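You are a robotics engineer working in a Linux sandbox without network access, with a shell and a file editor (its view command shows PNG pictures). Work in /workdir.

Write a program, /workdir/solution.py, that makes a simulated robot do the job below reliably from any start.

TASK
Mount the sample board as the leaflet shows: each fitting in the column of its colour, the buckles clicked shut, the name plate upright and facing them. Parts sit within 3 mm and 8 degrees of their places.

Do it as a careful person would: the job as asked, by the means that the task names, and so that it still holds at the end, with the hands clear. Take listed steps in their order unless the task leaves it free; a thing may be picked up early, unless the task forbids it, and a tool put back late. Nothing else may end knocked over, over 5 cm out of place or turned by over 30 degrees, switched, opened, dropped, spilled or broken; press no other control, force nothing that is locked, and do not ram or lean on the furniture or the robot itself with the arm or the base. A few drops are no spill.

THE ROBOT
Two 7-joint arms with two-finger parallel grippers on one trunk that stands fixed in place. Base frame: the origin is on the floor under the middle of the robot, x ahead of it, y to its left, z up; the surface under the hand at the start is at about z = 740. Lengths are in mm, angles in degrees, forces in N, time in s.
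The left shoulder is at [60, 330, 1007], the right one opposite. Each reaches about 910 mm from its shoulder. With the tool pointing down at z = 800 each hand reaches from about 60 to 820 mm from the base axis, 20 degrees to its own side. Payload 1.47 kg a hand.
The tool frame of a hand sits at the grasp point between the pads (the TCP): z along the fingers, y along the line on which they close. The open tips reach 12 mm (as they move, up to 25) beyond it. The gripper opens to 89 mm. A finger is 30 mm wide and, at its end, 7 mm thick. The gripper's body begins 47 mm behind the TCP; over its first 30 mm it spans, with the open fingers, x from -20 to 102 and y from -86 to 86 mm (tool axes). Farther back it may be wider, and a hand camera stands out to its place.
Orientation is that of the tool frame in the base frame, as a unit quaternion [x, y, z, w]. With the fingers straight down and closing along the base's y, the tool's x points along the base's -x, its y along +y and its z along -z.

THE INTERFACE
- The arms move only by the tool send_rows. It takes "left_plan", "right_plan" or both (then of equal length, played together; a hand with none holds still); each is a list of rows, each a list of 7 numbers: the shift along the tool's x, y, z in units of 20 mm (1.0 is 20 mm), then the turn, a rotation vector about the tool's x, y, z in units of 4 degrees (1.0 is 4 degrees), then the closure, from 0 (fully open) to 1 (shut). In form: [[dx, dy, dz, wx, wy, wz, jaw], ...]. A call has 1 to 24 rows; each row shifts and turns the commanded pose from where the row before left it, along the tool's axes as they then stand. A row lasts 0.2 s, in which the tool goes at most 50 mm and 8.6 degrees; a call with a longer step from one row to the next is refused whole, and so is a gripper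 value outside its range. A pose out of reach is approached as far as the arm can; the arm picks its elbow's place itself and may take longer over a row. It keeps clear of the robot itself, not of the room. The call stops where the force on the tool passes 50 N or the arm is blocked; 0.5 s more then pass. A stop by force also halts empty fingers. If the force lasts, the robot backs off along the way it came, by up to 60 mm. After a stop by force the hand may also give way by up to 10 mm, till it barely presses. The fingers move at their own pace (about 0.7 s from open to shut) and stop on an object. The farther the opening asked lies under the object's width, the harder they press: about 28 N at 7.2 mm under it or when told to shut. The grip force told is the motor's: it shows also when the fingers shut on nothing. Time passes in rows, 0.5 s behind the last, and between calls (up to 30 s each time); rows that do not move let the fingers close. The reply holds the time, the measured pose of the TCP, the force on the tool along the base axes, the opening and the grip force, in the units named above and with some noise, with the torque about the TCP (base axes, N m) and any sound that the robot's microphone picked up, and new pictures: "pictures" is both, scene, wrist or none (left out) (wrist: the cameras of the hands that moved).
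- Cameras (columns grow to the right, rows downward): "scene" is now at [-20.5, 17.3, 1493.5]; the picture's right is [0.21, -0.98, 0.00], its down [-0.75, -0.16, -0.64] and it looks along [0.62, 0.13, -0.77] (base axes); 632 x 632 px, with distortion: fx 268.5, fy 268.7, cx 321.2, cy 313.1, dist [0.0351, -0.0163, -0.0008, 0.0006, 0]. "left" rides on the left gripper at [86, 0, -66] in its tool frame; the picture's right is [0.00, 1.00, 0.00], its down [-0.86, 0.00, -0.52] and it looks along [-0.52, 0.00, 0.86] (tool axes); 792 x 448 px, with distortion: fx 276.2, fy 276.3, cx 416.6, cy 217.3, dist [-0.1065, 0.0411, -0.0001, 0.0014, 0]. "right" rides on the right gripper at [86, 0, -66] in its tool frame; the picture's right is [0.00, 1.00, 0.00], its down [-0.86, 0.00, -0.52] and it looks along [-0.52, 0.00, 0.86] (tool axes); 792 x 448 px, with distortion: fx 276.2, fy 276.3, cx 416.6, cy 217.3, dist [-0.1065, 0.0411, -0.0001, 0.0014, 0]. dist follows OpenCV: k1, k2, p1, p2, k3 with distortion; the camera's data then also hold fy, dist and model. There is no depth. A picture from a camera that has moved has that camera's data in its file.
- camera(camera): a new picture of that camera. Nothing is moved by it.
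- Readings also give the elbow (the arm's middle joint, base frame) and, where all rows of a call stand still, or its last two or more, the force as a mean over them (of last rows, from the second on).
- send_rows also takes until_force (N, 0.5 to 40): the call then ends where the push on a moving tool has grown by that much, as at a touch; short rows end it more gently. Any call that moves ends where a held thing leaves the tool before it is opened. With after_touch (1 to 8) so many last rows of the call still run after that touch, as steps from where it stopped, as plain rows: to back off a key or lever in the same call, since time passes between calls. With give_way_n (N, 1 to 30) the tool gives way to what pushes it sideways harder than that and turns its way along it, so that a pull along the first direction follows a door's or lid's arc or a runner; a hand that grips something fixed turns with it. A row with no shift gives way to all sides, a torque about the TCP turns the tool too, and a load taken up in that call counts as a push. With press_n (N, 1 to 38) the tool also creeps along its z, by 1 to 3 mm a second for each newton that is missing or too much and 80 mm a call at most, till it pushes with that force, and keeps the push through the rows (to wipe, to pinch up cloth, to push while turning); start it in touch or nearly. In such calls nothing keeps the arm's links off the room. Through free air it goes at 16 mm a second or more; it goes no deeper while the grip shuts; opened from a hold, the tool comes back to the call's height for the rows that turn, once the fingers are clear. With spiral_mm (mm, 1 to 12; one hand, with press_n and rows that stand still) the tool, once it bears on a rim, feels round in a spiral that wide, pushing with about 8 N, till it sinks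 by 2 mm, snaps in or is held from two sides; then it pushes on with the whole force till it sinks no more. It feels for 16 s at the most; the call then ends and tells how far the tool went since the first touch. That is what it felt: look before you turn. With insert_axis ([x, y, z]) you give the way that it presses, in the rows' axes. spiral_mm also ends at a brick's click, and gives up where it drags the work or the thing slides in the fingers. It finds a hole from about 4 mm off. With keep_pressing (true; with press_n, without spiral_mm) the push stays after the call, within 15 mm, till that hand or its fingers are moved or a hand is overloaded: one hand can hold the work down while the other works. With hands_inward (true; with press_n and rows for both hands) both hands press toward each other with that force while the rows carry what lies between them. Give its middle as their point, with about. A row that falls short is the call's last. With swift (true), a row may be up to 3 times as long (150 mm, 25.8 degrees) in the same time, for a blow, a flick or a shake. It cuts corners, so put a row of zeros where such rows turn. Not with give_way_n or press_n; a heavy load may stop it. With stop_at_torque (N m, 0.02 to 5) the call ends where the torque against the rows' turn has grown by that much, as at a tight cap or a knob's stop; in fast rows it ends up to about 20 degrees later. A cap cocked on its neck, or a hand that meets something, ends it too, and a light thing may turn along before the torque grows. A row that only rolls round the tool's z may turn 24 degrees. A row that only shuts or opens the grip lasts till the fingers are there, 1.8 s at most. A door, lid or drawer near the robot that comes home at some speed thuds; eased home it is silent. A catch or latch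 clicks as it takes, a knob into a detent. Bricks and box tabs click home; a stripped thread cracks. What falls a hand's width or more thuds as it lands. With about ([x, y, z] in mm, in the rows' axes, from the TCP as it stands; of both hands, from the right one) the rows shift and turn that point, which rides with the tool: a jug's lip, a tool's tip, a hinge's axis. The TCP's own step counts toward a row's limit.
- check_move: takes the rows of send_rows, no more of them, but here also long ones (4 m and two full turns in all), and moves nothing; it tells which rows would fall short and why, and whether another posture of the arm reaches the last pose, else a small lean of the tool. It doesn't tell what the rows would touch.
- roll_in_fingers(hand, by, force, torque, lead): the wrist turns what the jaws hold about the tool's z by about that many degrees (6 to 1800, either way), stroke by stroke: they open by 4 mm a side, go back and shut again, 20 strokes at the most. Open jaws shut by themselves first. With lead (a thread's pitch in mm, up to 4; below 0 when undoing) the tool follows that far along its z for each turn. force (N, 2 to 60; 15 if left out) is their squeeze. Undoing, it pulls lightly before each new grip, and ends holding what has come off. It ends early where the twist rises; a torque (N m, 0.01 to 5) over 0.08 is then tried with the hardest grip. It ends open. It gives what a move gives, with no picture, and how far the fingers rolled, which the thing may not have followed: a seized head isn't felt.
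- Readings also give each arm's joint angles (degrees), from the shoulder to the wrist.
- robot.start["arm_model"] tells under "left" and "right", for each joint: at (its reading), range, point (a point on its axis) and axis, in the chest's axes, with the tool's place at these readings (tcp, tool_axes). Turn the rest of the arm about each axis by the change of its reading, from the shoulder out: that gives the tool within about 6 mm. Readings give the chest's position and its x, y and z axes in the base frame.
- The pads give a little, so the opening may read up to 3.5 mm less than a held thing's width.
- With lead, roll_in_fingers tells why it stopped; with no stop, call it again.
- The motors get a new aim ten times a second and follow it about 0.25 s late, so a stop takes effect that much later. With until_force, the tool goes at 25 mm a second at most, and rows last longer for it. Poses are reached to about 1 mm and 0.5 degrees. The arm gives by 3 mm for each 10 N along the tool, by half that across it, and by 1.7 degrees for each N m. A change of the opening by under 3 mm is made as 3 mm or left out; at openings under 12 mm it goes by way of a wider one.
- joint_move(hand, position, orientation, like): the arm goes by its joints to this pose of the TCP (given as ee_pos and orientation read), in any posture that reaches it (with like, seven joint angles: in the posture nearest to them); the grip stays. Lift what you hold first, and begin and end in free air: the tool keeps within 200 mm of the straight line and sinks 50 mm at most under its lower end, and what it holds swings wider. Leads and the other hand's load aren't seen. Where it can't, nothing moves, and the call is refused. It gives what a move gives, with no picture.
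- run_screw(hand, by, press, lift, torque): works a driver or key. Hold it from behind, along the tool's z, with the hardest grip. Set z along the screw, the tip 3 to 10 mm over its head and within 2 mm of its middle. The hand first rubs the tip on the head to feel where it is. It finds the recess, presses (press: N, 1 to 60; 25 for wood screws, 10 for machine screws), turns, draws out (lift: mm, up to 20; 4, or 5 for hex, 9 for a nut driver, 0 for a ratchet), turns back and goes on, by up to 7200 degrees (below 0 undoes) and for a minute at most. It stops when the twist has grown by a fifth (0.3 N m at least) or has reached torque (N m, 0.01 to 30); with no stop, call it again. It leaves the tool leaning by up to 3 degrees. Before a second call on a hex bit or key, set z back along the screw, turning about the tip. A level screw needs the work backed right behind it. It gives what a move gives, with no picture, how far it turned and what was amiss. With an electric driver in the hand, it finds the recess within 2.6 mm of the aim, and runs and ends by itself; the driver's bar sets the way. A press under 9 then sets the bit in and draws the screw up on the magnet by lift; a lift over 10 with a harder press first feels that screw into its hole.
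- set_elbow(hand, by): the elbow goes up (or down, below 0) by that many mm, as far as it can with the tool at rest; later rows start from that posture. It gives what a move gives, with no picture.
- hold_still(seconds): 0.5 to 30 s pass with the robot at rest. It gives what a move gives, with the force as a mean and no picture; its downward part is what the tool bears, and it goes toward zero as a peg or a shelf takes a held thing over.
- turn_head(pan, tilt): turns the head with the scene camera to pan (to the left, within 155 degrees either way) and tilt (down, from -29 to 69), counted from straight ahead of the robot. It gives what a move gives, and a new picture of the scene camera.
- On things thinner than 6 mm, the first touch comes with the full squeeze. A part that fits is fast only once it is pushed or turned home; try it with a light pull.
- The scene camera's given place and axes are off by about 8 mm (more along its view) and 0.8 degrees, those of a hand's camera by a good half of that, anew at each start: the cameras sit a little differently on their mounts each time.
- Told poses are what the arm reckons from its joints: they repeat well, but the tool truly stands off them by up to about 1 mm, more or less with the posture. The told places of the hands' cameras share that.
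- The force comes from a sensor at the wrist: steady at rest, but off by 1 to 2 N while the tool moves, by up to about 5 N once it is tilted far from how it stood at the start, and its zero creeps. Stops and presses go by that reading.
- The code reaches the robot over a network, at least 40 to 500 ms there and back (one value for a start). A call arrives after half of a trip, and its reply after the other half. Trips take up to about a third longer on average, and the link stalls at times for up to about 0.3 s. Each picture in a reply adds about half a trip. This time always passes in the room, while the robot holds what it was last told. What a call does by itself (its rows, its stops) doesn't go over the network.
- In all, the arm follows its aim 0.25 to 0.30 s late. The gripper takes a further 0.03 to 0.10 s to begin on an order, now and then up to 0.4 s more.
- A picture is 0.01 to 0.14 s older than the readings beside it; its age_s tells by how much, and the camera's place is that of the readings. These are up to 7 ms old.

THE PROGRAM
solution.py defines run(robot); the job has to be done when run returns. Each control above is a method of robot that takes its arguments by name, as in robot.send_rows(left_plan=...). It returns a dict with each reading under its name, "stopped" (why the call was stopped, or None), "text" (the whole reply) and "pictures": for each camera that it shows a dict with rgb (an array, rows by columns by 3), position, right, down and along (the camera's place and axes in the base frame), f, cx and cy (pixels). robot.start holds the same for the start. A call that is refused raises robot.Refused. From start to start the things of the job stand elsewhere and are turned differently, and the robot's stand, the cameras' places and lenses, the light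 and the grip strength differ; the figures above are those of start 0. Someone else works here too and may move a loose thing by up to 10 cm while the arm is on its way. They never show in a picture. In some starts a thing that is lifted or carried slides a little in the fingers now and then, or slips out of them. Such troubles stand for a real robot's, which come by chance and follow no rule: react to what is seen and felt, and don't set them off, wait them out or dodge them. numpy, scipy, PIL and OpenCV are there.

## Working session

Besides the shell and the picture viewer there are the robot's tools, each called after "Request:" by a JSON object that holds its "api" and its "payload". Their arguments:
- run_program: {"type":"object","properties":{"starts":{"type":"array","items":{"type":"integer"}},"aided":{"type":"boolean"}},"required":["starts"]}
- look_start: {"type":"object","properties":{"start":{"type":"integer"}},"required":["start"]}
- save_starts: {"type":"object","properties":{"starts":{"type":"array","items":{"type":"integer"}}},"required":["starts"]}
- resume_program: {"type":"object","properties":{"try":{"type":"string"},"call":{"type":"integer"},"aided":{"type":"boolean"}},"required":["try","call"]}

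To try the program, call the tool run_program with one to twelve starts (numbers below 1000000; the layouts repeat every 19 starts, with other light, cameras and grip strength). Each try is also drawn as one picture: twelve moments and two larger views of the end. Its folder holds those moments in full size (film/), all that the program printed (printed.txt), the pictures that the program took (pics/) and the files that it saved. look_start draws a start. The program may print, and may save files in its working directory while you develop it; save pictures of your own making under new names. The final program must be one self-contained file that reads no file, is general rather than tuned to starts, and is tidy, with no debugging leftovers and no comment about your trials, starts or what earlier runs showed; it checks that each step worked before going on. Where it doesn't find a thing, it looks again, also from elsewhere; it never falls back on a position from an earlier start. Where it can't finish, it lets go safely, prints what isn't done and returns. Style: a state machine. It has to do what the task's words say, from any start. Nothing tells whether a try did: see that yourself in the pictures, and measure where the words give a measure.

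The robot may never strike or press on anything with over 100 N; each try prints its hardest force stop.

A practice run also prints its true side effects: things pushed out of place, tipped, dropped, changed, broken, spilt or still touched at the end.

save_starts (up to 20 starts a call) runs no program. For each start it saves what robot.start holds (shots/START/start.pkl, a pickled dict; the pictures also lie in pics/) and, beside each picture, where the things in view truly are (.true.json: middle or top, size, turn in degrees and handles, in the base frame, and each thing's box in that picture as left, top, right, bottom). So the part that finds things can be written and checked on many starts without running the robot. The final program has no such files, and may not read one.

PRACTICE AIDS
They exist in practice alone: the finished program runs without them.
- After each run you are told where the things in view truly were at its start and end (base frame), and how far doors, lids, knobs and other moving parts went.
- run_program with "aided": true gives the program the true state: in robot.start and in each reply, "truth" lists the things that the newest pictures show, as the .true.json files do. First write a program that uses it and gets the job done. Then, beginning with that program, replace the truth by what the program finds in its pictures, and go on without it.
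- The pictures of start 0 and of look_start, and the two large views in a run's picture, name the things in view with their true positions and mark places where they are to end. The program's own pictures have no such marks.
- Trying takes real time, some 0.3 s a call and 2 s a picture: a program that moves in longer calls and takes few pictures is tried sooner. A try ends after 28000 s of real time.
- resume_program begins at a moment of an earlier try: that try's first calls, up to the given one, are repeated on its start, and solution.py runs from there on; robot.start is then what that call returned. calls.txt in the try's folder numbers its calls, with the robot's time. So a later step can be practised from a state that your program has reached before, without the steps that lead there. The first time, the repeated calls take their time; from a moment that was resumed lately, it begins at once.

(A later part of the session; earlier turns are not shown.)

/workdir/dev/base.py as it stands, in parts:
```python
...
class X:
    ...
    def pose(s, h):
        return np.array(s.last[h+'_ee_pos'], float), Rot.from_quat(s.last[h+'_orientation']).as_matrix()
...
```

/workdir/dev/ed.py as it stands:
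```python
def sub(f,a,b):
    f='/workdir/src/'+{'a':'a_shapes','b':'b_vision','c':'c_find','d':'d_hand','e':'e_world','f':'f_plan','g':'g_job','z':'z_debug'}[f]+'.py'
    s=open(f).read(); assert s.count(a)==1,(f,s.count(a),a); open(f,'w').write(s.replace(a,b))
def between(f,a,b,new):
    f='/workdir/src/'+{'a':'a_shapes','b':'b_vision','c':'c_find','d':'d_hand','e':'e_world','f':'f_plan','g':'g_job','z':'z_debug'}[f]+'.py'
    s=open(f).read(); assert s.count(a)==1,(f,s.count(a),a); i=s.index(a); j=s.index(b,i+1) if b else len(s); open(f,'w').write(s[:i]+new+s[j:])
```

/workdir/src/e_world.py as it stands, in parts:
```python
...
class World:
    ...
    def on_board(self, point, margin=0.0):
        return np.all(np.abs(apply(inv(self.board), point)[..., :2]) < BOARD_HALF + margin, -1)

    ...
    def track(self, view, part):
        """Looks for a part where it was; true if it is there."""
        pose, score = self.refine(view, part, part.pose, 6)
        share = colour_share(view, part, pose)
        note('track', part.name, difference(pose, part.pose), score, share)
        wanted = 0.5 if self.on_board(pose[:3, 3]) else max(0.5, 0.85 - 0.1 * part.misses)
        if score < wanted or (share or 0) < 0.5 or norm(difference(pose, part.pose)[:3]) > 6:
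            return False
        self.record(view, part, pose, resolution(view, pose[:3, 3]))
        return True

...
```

```bash
cd /workdir && cat src/f_plan.py
```

```text
# ---------------------------------------------------------------- planning

UP = np.array([0.0, 0.0, 1.0])
SLIDE_IN = 31.0
STOUT_X = {'buckle prong': -13.0, 'strap ring': -3.0}  # where a part is widest


class Move:
    """One pick and one putting down of a part."""

    def __init__(self, hand, grip, opening, goal, mounts, cost):
        self.hand, self.grip, self.opening = hand, grip, opening
        self.goal, self.mounts, self.cost = goal, mounts, cost


def closing_lines(part, pose):
    """The level directions along which the fingers can close on a part in this pose."""
    axes, size = pose[:3, :3].T, part.shape.high - part.shape.low
    if part.kind not in ROUND:
        lines = [axis for axis, length in zip(axes, size) if abs(axis[2]) < 0.6 and length < 70]
    elif abs(axes[2, 2]) > 0.95:
        lines = [frame(yaw=yaw)[:3, 0] for yaw in range(0, 180, 30)]
    else:
        lines = [np.cross(axes[2], UP)] + [axes[2]] * bool(abs(axes[2, 2]) < 0.3)
    return [(line * (1, 1, 0) / norm(line[:2]), abs(line[2])) for line in lines]


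def turns_from_upright(part, pose):
    """How many quarter turns about a closing line it takes to stand a part up."""
    if part.kind == 'name plate':
        return 1 - pose[2, 2] + abs(pose[2, 0])
    return 1 - (pose[2, 2] if part.kind in ROUND else abs(pose[2, 2]))


def righting_grips(part, pose, level):
    """The grips on a part in any posture, each with the stance in which it can be set down."""
    size, axis = part.shape.high - part.shape.low, pose[:3, 2]
    outline = apply(pose, part.shape.points)
    stout = apply(pose, part.shape.middle + (STOUT_X.get(part.kind, 0), 0, 0))
    for line, slope in closing_lines(part, pose):
        width = np.ptp(outline @ line)
        upright = np.degrees(np.arctan2(np.cross(axis, UP) @ line, axis[2]))
        for angle in {0, 90, -90, round(np.clip(upright, -90, 90))}:
            turn = from_twist(np.r_[0, 0, 0, line * angle])
            higher = 0.12 * (np.abs(turn[2, :3] @ pose[:3, :3]) @ size) * turn[2, :3] * (abs(angle) > 45)
            centre = stout + higher
            centre += line * (np.sort(outline @ line)[[0, -1]].mean() - centre @ line)
            ways = [(pitch, 0) for pitch in (0, 15, -15, 35, -35, 55, -55)] + [(0, 10), (0, -10)] * (not angle)
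            for side, (pitch, aside), depth in itertools.product((90, -90), ways, (7, 3.5, 1)):
                tips = max(centre[2] - slope * width / 2 - depth, level + 1.2)
                grip = Grip(np.degrees(np.arctan2(line[1], line[0])) + side, pitch,
                            centre + aside * np.cross(line, UP), width, tips, 0.0, True, 5.0)
                turned, tool = turn @ pose, turn @ grip.pose
                bottom = apply(turned, part.shape.points)[:, 2].min()
                floor = min(bottom, apply(tool, grip.tips)[:, 2].min() - 0.5)
                if min(apply(grip.pose, BODY_CORNERS)[:, 2].min() - level,
                       apply(tool, BODY_CORNERS)[:, 2].min() - floor) > 8:
                    grip.cost = (25 * turns_from_upright(part, turned) + 0.4 * (bottom - floor) + 10 * slope
                                 + (abs(pitch) + norm(split_turn(tool)[1])) / 20 + (7 - depth + abs(aside)) / 2)
                    grip.pose = inv(pose) @ grip.pose
                    x, y, _ = apply(turned, part.shape.middle)
                    yield grip, frame(yaw=-split_turn(tool)[0]) @ shifted(turned, (-x, -y, -floor))


def onward_grips(part, stance):
    """The best of the grips that turn a part from a stance nearer to upright."""
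    left = turns_from_upright(part, stance)
    grips = [grip for grip, after in righting_grips(part, stance, 0)
             if turns_from_upright(part, after) < left - 0.4]
    return list({grip.key: grip for grip in sorted(grips, key=lambda grip: -grip.cost)}.values())[::-1][:6]


class Planner:
    def __init__(self, world, hands):
        self.world, self.hands = world, hands

    def room(self, tool, opening, points):
        """The clearance at a tool pose and what its tightness costs."""
        heights = (0,) if tool[2, 2] < -0.999 else (0, 4, 8, 13, 20)
        to_tall = clearance(tool, opening, self.world.tall)
        gap = min(to_tall - 5, *(clearance(raised(tool, height), opening, points) for height in heights))
        cost = 0.8 * max(0, 7 - gap) + 0.3 * max(0, 20 - to_tall)
        return gap, cost + 3 * max(0, 8 - clearance(tool, opening, self.world.clutter))

    def pick(self, hand, part, pose, grip, points):
        """The opening to come down with and the cost, or None if this grip can't be had."""
        tool = pose @ grip.pose
        if not (hand.reaches(tool) and hand.reaches(raised(tool, 25))):
            return None
        options = []
        for play in (6.0, 4.0, 2.5):
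            opening = grip.width + 2 * play + 2 * (part.kind == 'buckle prong')
            gap, cost = self.room(tool, opening, points)
            if gap >= 1.0:
                options.append((cost + 0.5 * (6 - play), opening))
            if gap >= 7:
                break
        return min(options, default=None)

    def put(self, hand, part, goal, grip, points, mounts):
        """The cost of putting a part down at goal, or None if it can't be done."""
        tool = goal @ grip.pose
        tools = [tool]
        if mounts and part.kind == 'buckle prong':
            tools.append(goal @ frame(-SLIDE_IN) @ grip.pose)
        if not all(hand.reaches(t) and hand.reaches(raised(t, 25)) for t in tools):
            return None
        gap, cost = self.room(tool, grip.width + 7, points)
        away = 1 + tool[:3, 0] @ self.world.board[:3, 0]
        return cost + away * mounts if gap >= 1.0 else None

    def mounting(self, part, pose, points, shunned, limit=np.inf):
        """The cheapest move from pose straight to the part's place."""
        best = None
        goals = [self.world.target(part) @ frame(yaw=turn) for turn in part.turns]
        puts = {}
        for grip in sorted(part.grips, key=lambda g: g.cost):
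            for hand in self.hands:
                base = grip.cost + shunned.get((hand, grip.key), 0)
                if base >= limit or (grip.pitch and part.kind == 'buckle prong'):
                    continue
                tool = pose @ grip.pose
                if not hand.reaches(tool):
                    continue
                ways = []
                for goal in goals:
                    key = (hand, grip.width, tuple(np.round((goal @ grip.pose)[:3].ravel(), 2) + 0.0))
                    if key not in puts:
                        puts[key] = self.put(hand, part, goal, grip, points, True)
                    if puts[key] is not None:
                        swing = abs(hand.winding(goal @ grip.pose) - hand.winding(tool))
                        ways.append((base + puts[key] + swing / 200, goal))
                cost, goal = min(ways, key=lambda way: way[0], default=(np.inf, None))
                cost += 0.5 * hand.parked + abs(hand.winding(tool) - hand.winding(hand.aim)) / 400
                picked = self.pick(hand, part, pose, grip, points) if cost < limit else None
                if picked and cost + picked[0] < limit:
                    limit = cost + picked[0]
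                    best = Move(hand, grip, picked[1], goal, True, limit)
        return best

    def free_spots(self, footprint, points):
        """Poses at which a thing can be left for a while, with room for the fingers round it."""
        world = self.world
        local = apply(inv(world.board), CELLS)
        field = (np.abs(local[..., 0] + 50) < 60) & (np.abs(local[..., 1]) < FIELD_HALF[1] - 4)
        mat = world.mat & ~grown(~world.table_top(), 3) & ~world.on_board(CELLS, 12)
        taken = np.zeros(field.shape, bool)
        standing = np.vstack([points[points[:, 2] > world.level(points) + 3], world.tall, world.clutter])
        cells = np.rint((standing[:, :2] - CELLS[0, 0, :2]) / CELL).astype(int)
        cells = cells[np.all((cells >= 0) & (cells < taken.shape), 1)]
        taken[cells[:, 0], cells[:, 1]] = True
        free = (field & ~grown(taken, 1)) | (mat & ~grown(taken, 3))
        spots = []
        for yaw in (0, 90, 180, 270):
            turn = frame(yaw=heading(world.board) + yaw)
            reach = np.ceil(np.abs(apply(turn, footprint)[:, :2]).max(0) / CELL).astype(int)
            fits = cv2.erode(free.astype(np.uint8), np.ones(2 * reach + 1, np.uint8)) > 0
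            for cell in CELLS[::3, ::3][fits[::3, ::3]]:
                spots.append(shifted(turn, (cell[0], cell[1], world.level(cell))))
        return spots

    def landing(self, hand, part, grip, stance, origin, margin):
        """The free pose nearest to the tool's pose origin in which a hand can leave a part, and from
        which it can be turned further. stance: how the part is to lie there."""
        points = self.world.obstacles(part)
        footprint = apply(stance, part.shape.points)
        fall = footprint[:, 2].min()
        onward = onward_grips(part, raised(stance, -fall))

        def way(goal):
            tool = goal @ grip.pose
            return norm(tool[:2, 3] - origin[:2, 3]) + abs(hand.winding(tool) - hand.winding(origin)) / 3

        def leads_on(goal):
            picks = (self.pick(other, part, raised(goal, -fall), next_grip, points)
                     for next_grip in onward for other in self.hands)
            return not onward or any(pick and pick[0] < 1 for pick in picks)

        goals = sorted((spot @ stance for spot in self.free_spots(footprint + margin * np.sign(footprint), points)),
                       key=way)
        for goal in goals[:100:2] + goals[100:2000:19]:
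            cost = self.put(hand, part, goal, grip, points, False)
            if cost is not None and cost < 1 and leads_on(goal):
                return goal
        return None

    def righting(self, part, shunned):
        """The cheapest move that takes a part to a free spot and turns it nearer to upright."""
        points, ways = self.world.obstacles(part), []
        grips = righting_grips(part, part.pose, self.world.level(part.middle))
        for grip, stance in sorted(grips, key=lambda way: way[0].cost):
            for hand in self.hands:
                base = grip.cost + shunned.get((hand, grip.key), 0) + 2 * hand.parked
                picked = len(ways) < 24 and self.pick(hand, part, part.pose, grip, points)
                if picked:
                    ways.append((base + picked[0], hand, grip, picked[1], stance))
        for cost, hand, grip, opening, stance in sorted(ways, key=lambda way: way[0]):
            goal = self.landing(hand, part, grip, stance, part.pose @ grip.pose, 12)
            if goal is not None:
                return Move(hand, grip, opening, goal, False, cost)
        return None

    def relay(self, part, points, shunned, limit):
        """The cheapest move to a spot from which the part can be mounted."""
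        picks = []
        for grip in sorted(part.grips, key=lambda g: g.cost):
            for hand in self.hands:
                base = grip.cost + shunned.get((hand, grip.key), 0) + 8
                if base < min([limit] + [entry[0] + 4 for entry in picks]):
                    picked = self.pick(hand, part, part.pose, grip, points)
                    if picked:
                        picks.append((base + picked[0], hand, grip, picked[1]))
        picks.sort(key=lambda entry: entry[0])
        if not picks or picks[0][0] >= limit:
            return None
        target = self.world.target(part)
        upright = frame(*target[:2, 3], TABLE_Z + 45) @ DOWN
        mounter = max(self.hands, key=lambda hand: hand.spare_reach(upright))

        def detour(spot):
            over = frame(*spot[:2, 3], TABLE_Z + 45) @ DOWN
            short = sum(max(0, 40 - hand.spare_reach(over)) for hand in (picks[0][1], mounter))
            return (norm(spot[:2, 3] - part.pose[:2, 3]) + norm(spot[:2, 3] - target[:2, 3]) + 10 * short
                    + abs(wrap(heading(spot) - heading(target))) / 3)

        best = None
        for spot in sorted(self.free_spots(part.shape.points, points), key=detour)[:120:3]:
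            for cost, hand, grip, opening in picks[:12]:
                put = self.put(hand, part, spot, grip, points, False) if cost < limit else None
                if put is not None and cost + put < limit:
                    onward = self.mounting(part, spot, points, {}, limit - cost - put)
                    if onward:
                        limit = cost + put + onward.cost
                        best = Move(hand, grip, opening, spot, False, limit)
                    break
            if best and best.cost < picks[0][0] + 4:
                break
        return best

    def plan(self, part, shunned):
        if self.world.askew(part) or sum(shunned.values()) > 20:
            return self.righting(part, shunned)
        points = self.world.obstacles(part)
        direct = self.mounting(part, part.pose, points, shunned)
        return (self.relay(part, points, shunned, direct.cost if direct else np.inf) or direct
                or self.righting(part, shunned))

    def route(self, hand, goal):
        """Poses to swing through from the hand's pose to goal, round whatever is tall."""
        start, tall = hand.aim, self.world.tall_things
        opening = JAW_SPAN * (1 - hand.jaw) if hand.load is None else hand.opening
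        wanted = min(20, *(clearance(pose, opening, tall, hand.load) - 1 for pose in (start, goal)))
        options = []
        for back in (0, 60, 130, 220):
            limit = max(start[0, 3] - back, goal[0, 3] - back, 330)
            way = [hand.within_reach(hand.downward((limit, *pose[1:3, 3]), np.clip(hand.winding(pose), 10, 340)))
                   for pose in (start, goal) if pose[0, 3] > limit] + [goal]
            way = [pose for a, b in zip([start] + way, way) for pose in hand.legs(a, b)]
            gap = min(clearance(pose, opening, tall, hand.load)
                      for a, b in zip([start] + way, way) for pose in hand.arc(a, b))
            options.append((gap, way))
            if gap >= wanted:
                break
        return max(options, key=lambda option: option[0])[1]

    def viewpoint(self, hand, point, height, windings):
        """A tool pose at about this height with the point well in the camera's view."""
        tall = self.world.tall_things
        inward = apply(self.world.board, (-200, 0, 0))[:2] - point[:2]
        for back in range(0, 300, 30):
            for winding in windings:
                spot = np.array([*(point[:2] + back * inward / (norm(inward) + 1)), height])
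                outward = (spot - hand.shoulder) * (1, 1, 0)
                spot += outward / norm(outward) * max(0, 240 - norm(outward))
                spot = hand.within_reach(frame(*spot) @ DOWN)[:3, 3]
                pose = hand.downward(spot, winding)
                if hand.reaches(pose) and clearance(pose, JAW_SPAN, tall) >= 29:
                    return pose
        return None

    def outlooks(self, points):
        """Every hand, tool pose and camera's place from which some points show at close range."""
        tall, (x, y, _) = self.world.tall_things, points.mean(0)
        for hand, yaw in itertools.product(self.hands, range(0, 360, 20)):
            for back in (30, 65):
                pose = hand.within_reach(frame(x, y, self.world.carry_height() + 15, yaw) @ frame(-back) @ DOWN)
                if hand.reaches(pose) and clearance(pose, JAW_SPAN, tall) >= 15 and hand.would_see(pose, points):
                    yield hand, pose, apply(pose, CAMERA_AT)
                    break

    def side_views(self, part, sides):
        """For a part's front (-1) or back (1), the hand and the pose from which it is seen best."""
        best = {}
        for hand, pose, eye in self.outlooks(part.outline):
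            sight = apply(inv(part.pose), eye)
            side = np.sign(sight[0])
            worth = abs(sight[0]) / norm(sight[:2]) / norm(sight) * (1 - 0.1 * hand.parked)
            if side in sides and worth > best.get(side, (0,))[0]:
                best[side] = (worth, hand, pose)
        return [option[1:] for option in sorted(best.values(), key=lambda option: -option[0])]

    def views_around(self, point):
        """Up to three (hand, tool pose) that show a point from different sides."""
        options, chosen = list(self.outlooks(around(point))), []

        def worth(option):
            hand, _, eye = option
            apart = min([norm(eye - other) for _, _, other in chosen], default=0)
            return apart - 1.5 * norm(eye - point) - 80 * hand.parked

        while options and len(chosen) < 3:
            chosen.append(max(options, key=worth))
            options = [option for option in options if norm(option[2] - chosen[-1][2]) > 40]
        return sorted([option[:2] for option in chosen], key=lambda way: (way[0].side, way[0].winding(way[1])))
```

```bash
cd /workdir && python - <<'E'
exec(open('dev/ed.py').read())
sub('e',"""        wanted = 0.5 if self.on_board(pose[:3, 3]) else max(0.5, 0.85 - 0.1 * part.misses)
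""","""        wanted = max(0.5, 0.85 - 0.1 * part.misses)
        if self.on_board(pose[:3, 3]):
            wanted = 0.5 if part.colour == 'white' else 0.3
""")
E
python build.py && cat dev/sumr.sh && cat build.py
```

```text
2514 lines
#!/bin/bash
# usage: sumr.sh rundir
for d in "$@"; do f=$d/log.txt; [ -f $f ] || f=$d/printed.txt
echo "== $d"; grep "STOP\|SHORT\|SOUND\|REFUSED\|search \|RELAY\|slipped\|put_aside\|regroup\|Traceback\|Error\|mounted\|failed\|pinned\|INJECTED" $f | grep -v "SOUND.*snap" | cut -c1-170
echo "pecks: $(grep -c seated $f) approaches: $(grep -c '] t=.* approach' $f) grasps: $(grep -c '] t=.* grasp' $f) slid: $(grep -c 'slid ' $f) snaps: $(grep -c 'SOUND.*snap' $f) last: $(grep '] t=' $f | tail -1 | cut -c1-40)"; done
import sys,glob,pickle,base64,zlib,re
fs=sorted(glob.glob('/workdir/src/[a-y]_*.py'))
s=''.join(open(f).read() for f in fs)
if 'final' not in sys.argv:
    s+=open('/workdir/src/z_debug.py').read()
    for a in sys.argv[1:]:
        m=re.fullmatch(r'(\d+)\.?(\d*):(\d+)',a)
        if m:
            S=pickle.load(open(glob.glob(f'/workdir/runs/{int(m[1]):03d}_start'+(m[2] or '*'))[0]+'/log.pkl','rb'))['snaps'][int(m[3])]
            a='import base64,zlib\nSNAP=pickle.loads(zlib.decompress(base64.b64decode(%r)))'%base64.b64encode(zlib.compress(pickle.dumps(S)))
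        s+=a+'\n'
else:
    s=''.join(l for l in s.splitlines(True) if not l.lstrip().startswith('note('))
open('/workdir/solution.py','w').write(s); compile(s,'solution.py','exec'); print(len(s.splitlines()),'lines')
```

Request:
{"api": "run_program", "payload": {"starts": [212,217,308,275,322,299]}}

```text
start 212: the program ran to its end; ended at 894 s after 493 calls; force stops 0; side effects: none; picture: runs/034_start212/film.png
truly, at the start (base frame, mm): orange buckle housing middle [594.0, 296.0, 746.0], turned -117.0 degrees; orange strap slider middle [515.0, 393.0, 744.0], turned 155.0 degrees; orange strap ring middle [553.0, 235.0, 744.0], turned -101.0 degrees; orange barrel lock middle [384.0, -487.0, 755.0], turned -22.0 degrees; orange cord end middle [788.0, -342.0, 749.0], turned -52.0 degrees; purple buckle housing middle [576.0, -189.0, 746.0], turned -84.0 degrees; purple strap slider middle [431.0, 510.0, 744.0], turned 88.0 degrees; purple strap ring middle [713.0, 409.0, 744.0], turned 103.0 degrees; purple barrel lock middle [637.0, -449.0, 755.0], turned -127.0 degrees; purple cord end middle [375.0, -87.0, 749.0], turned -165.0 degrees; white buckle housing middle [412.0, 363.0, 746.0], turned -106.0 degrees; white strap slider middle [399.0, -362.0, 744.0], turned 83.0 degrees; white strap ring middle [360.0, 104.0, 744.0], turned 87.0 degrees; white barrel lock middle [492.0, -374.0, 755.0], turned 45.0 degrees; white cord end middle [718.0, 342.0, 749.0], turned -79.0 degrees; name plate middle [625.0, -278.0, 756.0], turned 42.0 degrees
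truly, at the end (base frame, mm): orange buckle housing middle [493.0, 114.0, 762.0], turned -90.0 degrees; orange strap slider middle [544.0, 115.0, 760.0], turned 91.0 degrees; orange strap ring middle [585.0, 115.0, 760.0], turned -90.0 degrees; orange barrel lock middle [630.0, 137.0, 771.0], turned -90.0 degrees; orange cord end middle [630.0, 93.0, 765.0], turned -23.0 degrees; purple buckle housing middle [493.0, 20.0, 762.0], turned -90.0 degrees; purple strap slider middle [545.0, 20.0, 760.0], turned -90.0 degrees; purple strap ring middle [585.0, 20.0, 760.0], turned -89.0 degrees; purple barrel lock middle [630.0, 43.0, 771.0], turned -93.0 degrees; purple cord end middle [630.0, -2.0, 765.0], turned -147.0 degrees; white buckle housing middle [493.0, -75.0, 762.0], turned -90.0 degrees; white strap slider middle [544.0, -75.0, 760.0], turned -90.0 degrees; white strap ring middle [587.0, -74.0, 760.0], turned -90.0 degrees; white barrel lock middle [630.0, -53.0, 771.0], turned 88.0 degrees; white cord end middle [630.0, -97.0, 765.0], turned -109.0 degrees; name plate middle [658.0, 20.0, 773.0], turned -90.0 degrees
unmounted: [] snaps 3

start 217: the program ran to its end; ended at 907 s after 519 calls; force stops 0; side effects: none; picture: runs/034_start217/film.png
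truly, at the start (base frame, mm): orange buckle housing middle [284.0, 395.0, 746.0], turned -100.0 degrees; orange strap slider middle [551.0, 508.0, 744.0], turned 176.0 degrees; orange strap ring middle [460.0, 282.0, 744.0], turned -21.0 degrees; orange barrel lock middle [644.0, -85.0, 755.0], turned 8.0 degrees; orange cord end middle [275.0, 33.0, 749.0], turned 156.0 degrees; purple buckle housing middle [462.0, -182.0, 746.0], turned -87.0 degrees; purple strap slider middle [268.0, 259.0, 744.0], turned 84.0 degrees; purple strap ring middle [465.0, 385.0, 744.0], turned -13.0 degrees; purple barrel lock middle [259.0, -50.0, 755.0], turned 98.0 degrees; purple cord end middle [272.0, -198.0, 749.0], turned 131.0 degrees; white buckle housing middle [286.0, 463.0, 746.0], turned -111.0 degrees; white strap slider middle [325.0, -341.0, 744.0], turned 108.0 degrees; white strap ring middle [599.0, 315.0, 744.0], turned 89.0 degrees; white barrel lock middle [276.0, -361.0, 755.0], turned -15.0 degrees; white cord end middle [353.0, 412.0, 749.0], turned -147.0 degrees; name plate middle [580.0, -185.0, 756.0], turned -64.0 degrees
truly, at the end (base frame, mm): orange buckle housing middle [393.0, 165.0, 762.0], turned -90.0 degrees; orange strap slider middle [444.0, 165.0, 760.0], turned 90.0 degrees; orange strap ring middle [485.0, 165.0, 760.0], turned -89.0 degrees; orange barrel lock middle [530.0, 187.0, 771.0], turned 86.0 degrees; orange cord end middle [530.0, 143.0, 765.0], turned 141.0 degrees; purple buckle housing middle [393.0, 69.0, 762.0], turned -90.0 degrees; purple strap slider middle [444.0, 71.0, 760.0], turned 90.0 degrees; purple strap ring middle [486.0, 70.0, 760.0], turned -90.0 degrees; purple barrel lock middle [530.0, 93.0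, 771.0], turned 87.0 degrees; purple cord end middle [530.0, 48.0, 765.0], turned 131.0 degrees; white buckle housing middle [394.0, -24.0, 762.0], turned -90.0 degrees; white strap slider middle [444.0, -24.0, 760.0], turned -90.0 degrees; white strap ring middle [487.0, -25.0, 760.0], turned -90.0 degrees; white barrel lock middle [531.0, -3.0, 771.0], turned 90.0 degrees; white cord end middle [530.0, -47.0, 765.0], turned 169.0 degrees; name plate middle [558.0, 71.0, 773.0], turned -90.0 degrees
unmounted: [] snaps 3

start 308: the program ran to its end; ended at 913 s after 477 calls; force stops 0; side effects: none; picture: runs/034_start308/film.png
truly, at the start (base frame, mm): orange buckle housing middle [515.0, 293.0, 746.0], turned -82.0 degrees; orange strap slider middle [625.0, 302.0, 744.0], turned -142.0 degrees; orange strap ring middle [559.0, 229.0, 744.0], turned 37.0 degrees; orange barrel lock middle [726.0, -313.0, 755.0], turned -117.0 degrees; orange cord end middle [535.0, -444.0, 749.0], turned -137.0 degrees; purple buckle housing middle [580.0, -304.0, 746.0], turned -90.0 degrees; purple strap slider middle [442.0, 118.0, 744.0], turned -107.0 degrees; purple strap ring middle [629.0, 148.0, 744.0], turned 134.0 degrees; purple barrel lock middle [457.0, -280.0, 755.0], turned -128.0 degrees; purple cord end middle [372.0, -190.0, 749.0], turned -95.0 degrees; white buckle housing middle [400.0, 336.0, 746.0], turned -105.0 degrees; white strap slider middle [414.0, -477.0, 744.0], turned -13.0 degrees; white strap ring middle [571.0, 121.0, 744.0], turned 80.0 degrees; white barrel lock middle [363.0, -240.0, 755.0], turned -65.0 degrees; white cord end middle [679.0, 358.0, 749.0], turned -173.0 degrees; name plate middle [690.0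, -550.0, 756.0], turned 28.0 degrees
truly, at the end (base frame, mm): orange buckle housing middle [493.0, 15.0, 762.0], turned -90.0 degrees; orange strap slider middle [544.0, 15.0, 760.0], turned 90.0 degrees; orange strap ring middle [584.0, 15.0, 760.0], turned -90.0 degrees; orange barrel lock middle [630.0, 38.0, 771.0], turned -92.0 degrees; orange cord end middle [630.0, -6.0, 765.0], turned -92.0 degrees; purple buckle housing middle [493.0, -80.0, 762.0], turned -90.0 degrees; purple strap slider middle [544.0, -80.0, 760.0], turned -90.0 degrees; purple strap ring middle [585.0, -80.0, 760.0], turned -90.0 degrees; purple barrel lock middle [630.0, -57.0, 771.0], turned -88.0 degrees; purple cord end middle [630.0, -102.0, 765.0], turned -95.0 degrees; white buckle housing middle [493.0, -175.0, 762.0], turned -90.0 degrees; white strap slider middle [544.0, -175.0, 760.0], turned 90.0 degrees; white strap ring middle [587.0, -175.0, 760.0], turned -90.0 degrees; white barrel lock middle [630.0, -152.0, 771.0], turned 88.0 degrees; white cord end middle [630.0, -196.0, 765.0], turned -113.0 degrees; name plate middle [658.0, -80.0, 773.0], turned -90.0 degrees
unmounted: [] snaps 3

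start 275: the program ran to its end; ended at 1024 s after 519 calls; force stops 0; side effects: none; picture: runs/034_start275/film.png
truly, at the start (base frame, mm): orange buckle housing middle [501.0, 436.0, 746.0], turned -81.0 degrees; orange strap slider middle [541.0, 374.0, 744.0], turned 80.0 degrees; orange strap ring middle [344.0, 527.0, 744.0], turned -101.0 degrees; orange barrel lock middle [366.0, -376.0, 755.0], turned -84.0 degrees; orange cord end middle [371.0, -226.0, 749.0], turned -28.0 degrees; purple buckle housing middle [548.0, -230.0, 746.0], turned -129.0 degrees; purple strap slider middle [473.0, 376.0, 744.0], turned -3.0 degrees; purple strap ring middle [527.0, 249.0, 744.0], turned 116.0 degrees; purple barrel lock middle [603.0, -344.0, 755.0], turned -127.0 degrees; purple cord end middle [351.0, -177.0, 749.0], turned 177.0 degrees; white buckle housing middle [372.0, 371.0, 746.0], turned -124.0 degrees; white strap slider middle [425.0, -478.0, 744.0], turned -45.0 degrees; white strap ring middle [534.0, 306.0, 744.0], turned 176.0 degrees; white barrel lock middle [502.0, -360.0, 755.0], turned -89.0 degrees; white cord end middle [305.0, 290.0, 749.0], turned 114.0 degrees; name plate middle [443.0, -176.0, 756.0], turned 165.0 degrees
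truly, at the end (base frame, mm): orange buckle housing middle [443.0, 116.0, 762.0], turned -90.0 degrees; orange strap slider middle [494.0, 115.0, 760.0], turned -90.0 degrees; orange strap ring middle [535.0, 115.0, 760.0], turned -90.0 degrees; orange barrel lock middle [580.0, 137.0, 771.0], turned 91.0 degrees; orange cord end middle [580.0, 93.0, 765.0], turned -13.0 degrees; purple buckle housing middle [443.0, 21.0, 762.0], turned -90.0 degrees; purple strap slider middle [494.0, 20.0, 760.0], turned -90.0 degrees; purple strap ring middle [536.0, 20.0, 760.0], turned -89.0 degrees; purple barrel lock middle [580.0, 43.0, 771.0], turned -91.0 degrees; purple cord end middle [580.0, -1.0, 765.0], turned 178.0 degrees; white buckle housing middle [444.0, -75.0, 762.0], turned -90.0 degrees; white strap slider middle [494.0, -75.0, 760.0], turned 90.0 degrees; white strap ring middle [536.0, -75.0, 760.0], turned -89.0 degrees; white barrel lock middle [580.0, -52.0, 771.0], turned 89.0 degrees; white cord end middle [580.0, -97.0, 765.0], turned 85.0 degrees; name plate middle [608.0, 20.0, 773.0], turned -90.0 degrees
unmounted: [] snaps 3

start 322: the program ran to its end; ended at 897 s after 512 calls; force stops 0; side effects: none; picture: runs/034_start322/film.png
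truly, at the start (base frame, mm): orange buckle housing middle [429.0, 459.0, 746.0], turned -89.0 degrees; orange strap slider middle [636.0, 298.0, 744.0], turned -15.0 degrees; orange strap ring middle [560.0, 432.0, 744.0], turned -117.0 degrees; orange barrel lock middle [460.0, -361.0, 755.0], turned 78.0 degrees; orange cord end middle [409.0, -321.0, 749.0], turned -49.0 degrees; purple buckle housing middle [597.0, -136.0, 746.0], turned -94.0 degrees; purple strap slider middle [367.0, 471.0, 744.0], turned -64.0 degrees; purple strap ring middle [643.0, 411.0, 744.0], turned -73.0 degrees; purple barrel lock middle [786.0, -214.0, 755.0], turned -1.0 degrees; purple cord end middle [692.0, -164.0, 749.0], turned 162.0 degrees; white buckle housing middle [502.0, 342.0, 746.0], turned -86.0 degrees; white strap slider middle [446.0, -159.0, 744.0], turned -20.0 degrees; white strap ring middle [418.0, 322.0, 744.0], turned 65.0 degrees; white barrel lock middle [719.0, 37.0, 755.0], turned 116.0 degrees; white cord end middle [586.0, 263.0, 749.0], turned 22.0 degrees; name plate middle [663.0, -226.0, 756.0], turned 20.0 degrees
truly, at the end (base frame, mm): orange buckle housing middle [492.0, 164.0, 762.0], turned -90.0 degrees; orange strap slider middle [544.0, 165.0, 760.0], turned -89.0 degrees; orange strap ring middle [585.0, 165.0, 760.0], turned -89.0 degrees; orange barrel lock middle [630.0, 187.0, 771.0], turned -91.0 degrees; orange cord end middle [630.0, 143.0, 765.0], turned -4.0 degrees; purple buckle housing middle [492.0, 70.0, 762.0], turned -90.0 degrees; purple strap slider middle [544.0, 69.0, 760.0], turned 91.0 degrees; purple strap ring middle [586.0, 70.0, 760.0], turned -90.0 degrees; purple barrel lock middle [630.0, 92.0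, 771.0], turned -91.0 degrees; purple cord end middle [630.0, 49.0, 765.0], turned 178.0 degrees; white buckle housing middle [493.0, -25.0, 762.0], turned -90.0 degrees; white strap slider middle [543.0, -25.0, 760.0], turned -89.0 degrees; white strap ring middle [587.0, -24.0, 760.0], turned -89.0 degrees; white barrel lock middle [630.0, -3.0, 771.0], turned -94.0 degrees; white cord end middle [630.0, -47.0, 765.0], turned -8.0 degrees; name plate middle [658.0, 71.0, 773.0], turned -90.0 degrees
unmounted: [] snaps 3

start 299: the program ran to its end; ended at 929 s after 512 calls; force stops 0; side effects: none; picture: runs/034_start299/film.png
truly, at the start (base frame, mm): orange buckle housing middle [457.0, 487.0, 746.0], turned -110.0 degrees; orange strap slider middle [564.0, 288.0, 744.0], turned -90.0 degrees; orange strap ring middle [644.0, 357.0, 744.0], turned 148.0 degrees; orange barrel lock middle [392.0, -352.0, 755.0], turned -103.0 degrees; orange cord end middle [350.0, -107.0, 749.0], turned 26.0 degrees; purple buckle housing middle [427.0, -138.0, 746.0], turned -101.0 degrees; purple strap slider middle [313.0, 150.0, 744.0], turned -173.0 degrees; purple strap ring middle [431.0, 424.0, 744.0], turned -44.0 degrees; purple barrel lock middle [522.0, -372.0, 755.0], turned -122.0 degrees; purple cord end middle [296.0, -117.0, 749.0], turned -12.0 degrees; white buckle housing middle [342.0, 433.0, 746.0], turned -104.0 degrees; white strap slider middle [470.0, -414.0, 744.0], turned -7.0 degrees; white strap ring middle [629.0, 260.0, 744.0], turned 1.0 degrees; white barrel lock middle [432.0, -233.0, 755.0], turned -161.0 degrees; white cord end middle [323.0, 284.0, 749.0], turned 95.0 degrees; name plate middle [657.0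, -68.0, 756.0], turned -85.0 degrees
truly, at the end (base frame, mm): orange buckle housing middle [442.0, 165.0, 762.0], turned -90.0 degrees; orange strap slider middle [495.0, 165.0, 760.0], turned 90.0 degrees; orange strap ring middle [535.0, 165.0, 760.0], turned -90.0 degrees; orange barrel lock middle [580.0, 187.0, 771.0], turned -89.0 degrees; orange cord end middle [580.0, 143.0, 765.0], turned 71.0 degrees; purple buckle housing middle [442.0, 70.0, 762.0], turned -90.0 degrees; purple strap slider middle [495.0, 71.0, 760.0], turned 90.0 degrees; purple strap ring middle [536.0, 70.0, 760.0], turned -90.0 degrees; purple barrel lock middle [580.0, 93.0, 771.0], turned -90.0 degrees; purple cord end middle [580.0, 48.0, 765.0], turned 19.0 degrees; white buckle housing middle [444.0, -25.0, 762.0], turned -90.0 degrees; white strap slider middle [494.0, -25.0, 760.0], turned 90.0 degrees; white strap ring middle [536.0, -25.0, 760.0], turned -90.0 degrees; white barrel lock middle [580.0, -2.0, 771.0], turned -90.0 degrees; white cord end middle [580.0, -47.0, 765.0], turned 80.0 degrees; name plate middle [608.0, 70.0, 773.0], turned -90.0 degrees
unmounted: [] snaps 3
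```

```bash
cd /workdir && bash dev/sumr.sh runs/034_start* ; grep -h "squeezed" runs/034_start*/log.txt | cut -c1-80; ls runs/034_start212 runs/034_start212/film
```

```text
== runs/034_start212
    plan RELAY [ 505. -170.  740.] cost 8.719 gripyaw 0 pitch 0 open 28.0 facing 1.05 [ 383.41 -486.84  740.      0.      0.     68.58]
[336-344] t=624 cpu=0.7 search orange strap slider left J=[22, 17, -2, 114, 1, 49, 100]
pecks: 18 approaches: 20 grasps: 20 slid: 3 snaps: 3 last: [492-493] t=894 cpu=0.0 finish orange bu
== runs/034_start217
    pinned purple strap slider [264.61 257.62 748.  ] 0.966 669.297 [267.5  258.94 738.91  -0.76   0.1  174.5 ]
[290-333] t=583 cpu=7.5 search purple strap slider right J=[-13, -44, -2, 156, -2, 67, -158]
pecks: 17 approaches: 20 grasps: 19 slid: 3 snaps: 3 last: [518-519] t=907 cpu=0.0 finish orange bu
== runs/034_start275
    STOP 137 send_rows stopped in row 1 (right hand): the held thing left the tool; the commanded pose is now the measured one
The orange barrel lock slipped out of the fingers.
    pinned orange barrel lock [591.95 153.59 764.  ] 0.918 278.004 [584.19 157.29 763.25 -32.28  83.72   8.77]
[138-145] t=290 cpu=3.9 search orange barrel lock right J=[41, 54, -2, 54, 2, 72, 99]
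    plan RELAY [670.1  160.   746.46] cost 12.531 gripyaw 210 pitch -35 open 27.985 facing 0.0 [584.19 157.29 763.25 -32.28  83.72   8.77]
    pinned orange barrel lock [674.22 160.   748.  ] 0.919 416.2 [669.45 159.74 739.03  -0.14  -0.98  -4.63]
[159-169] t=351 cpu=2.7 search orange barrel lock left J=[14, 42, -1, 75, 1, 63, 53]
pecks: 20 approaches: 21 grasps: 21 slid: 3 snaps: 3 last: [518-519] t=1024 cpu=0.0 finish orange b
== runs/034_start299
    plan RELAY [445.  25. 756.] cost 32.661 gripyaw 180 pitch 0 open 28.0 facing 0.849 [ 392.32 -351.32  740.      0.      0.    -10.88]
pecks: 29 approaches: 20 grasps: 20 slid: 3 snaps: 3 last: [511-512] t=929 cpu=0.1 finish orange bu
== runs/034_start308
    plan RELAY [520. 100. 740.] cost 11.493 gripyaw 15 pitch 0 open 27.7 facing 0.0 [678.03 357.99 740.     0.     0.     0.  ]
pecks: 17 approaches: 20 grasps: 20 slid: 3 snaps: 3 last: [476-477] t=912 cpu=0.0 finish orange bu
== runs/034_start322
    plan RELAY [535.  25. 756.] cost 23.791 gripyaw 345 pitch -10 open 28.0 facing 0.868 [ 786.22 -213.19  740.      0.      0.     84.8 ]
    REFUSED 2 [ 786.4  -212.68  845.    -98.18  140.73    8.59] [535.4   24.93 845.    22.05 168.75  -1.98] [  38.99   27.25    0.    102.88  -11.45   44.6  -118.33]
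    REFUSED 1 [ 786.4  -212.68  845.    -98.18  140.73    8.59] [694.56 -67.32 849.46 175.44  39.27   7.65] [22.7  46.48  0.   69.72 -1.06 59.01 -2.02]
    plan RELAY [ 535. -110.  740.] cost 9.534 gripyaw 0 pitch 0 open 28.0 facing 0.798 [ 459.65 -360.64  740.      0.      0.    168.52]
    plan RELAY [ 460. -215.  740.] cost 9.601 gripyaw 45 pitch 0 open 27.7 facing 0.0 [ 408.09 -320.8   740.      0.      0.      0.  ]
pecks: 17 approaches: 22 grasps: 22 slid: 3 snaps: 3 last: [511-512] t=897 cpu=0.0 finish orange bu
    squeezed 70.7 27.8 snap
    squeezed 70.7 27.6 snap
    squeezed 71.0 28.0 snap
    squeezed 71.3 27.7 snap
    squeezed 71.3 27.6 snap
    squeezed 70.7 27.7 snap
    squeezed 70.7 27.8 snap
    squeezed 70.7 27.6 snap
    squeezed 71.1 27.6 snap
    squeezed 71.2 28.0 snap
    squeezed 71.2 27.9 snap
    squeezed 70.9 28.6 snap
    squeezed 70.7 27.2 snap
    squeezed 70.7 27.7 snap
    squeezed 70.7 27.7 snap
    squeezed 71.3 27.9 snap
    squeezed 71.3 27.7 snap
    squeezed 71.3 28.1 snap
runs/034_start212:
calls.txt
film
film.png
log.pkl
log.txt
pics
printed.txt
solution.py

runs/034_start212/film:
00_0s.png
01_37s.png
02_68s.png
03_115s.png
04_163s.png
05_228s.png
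06_287s.png
07_396s.png
08_548s.png
09_715s.png
10_795s.png
11_894s.png
```

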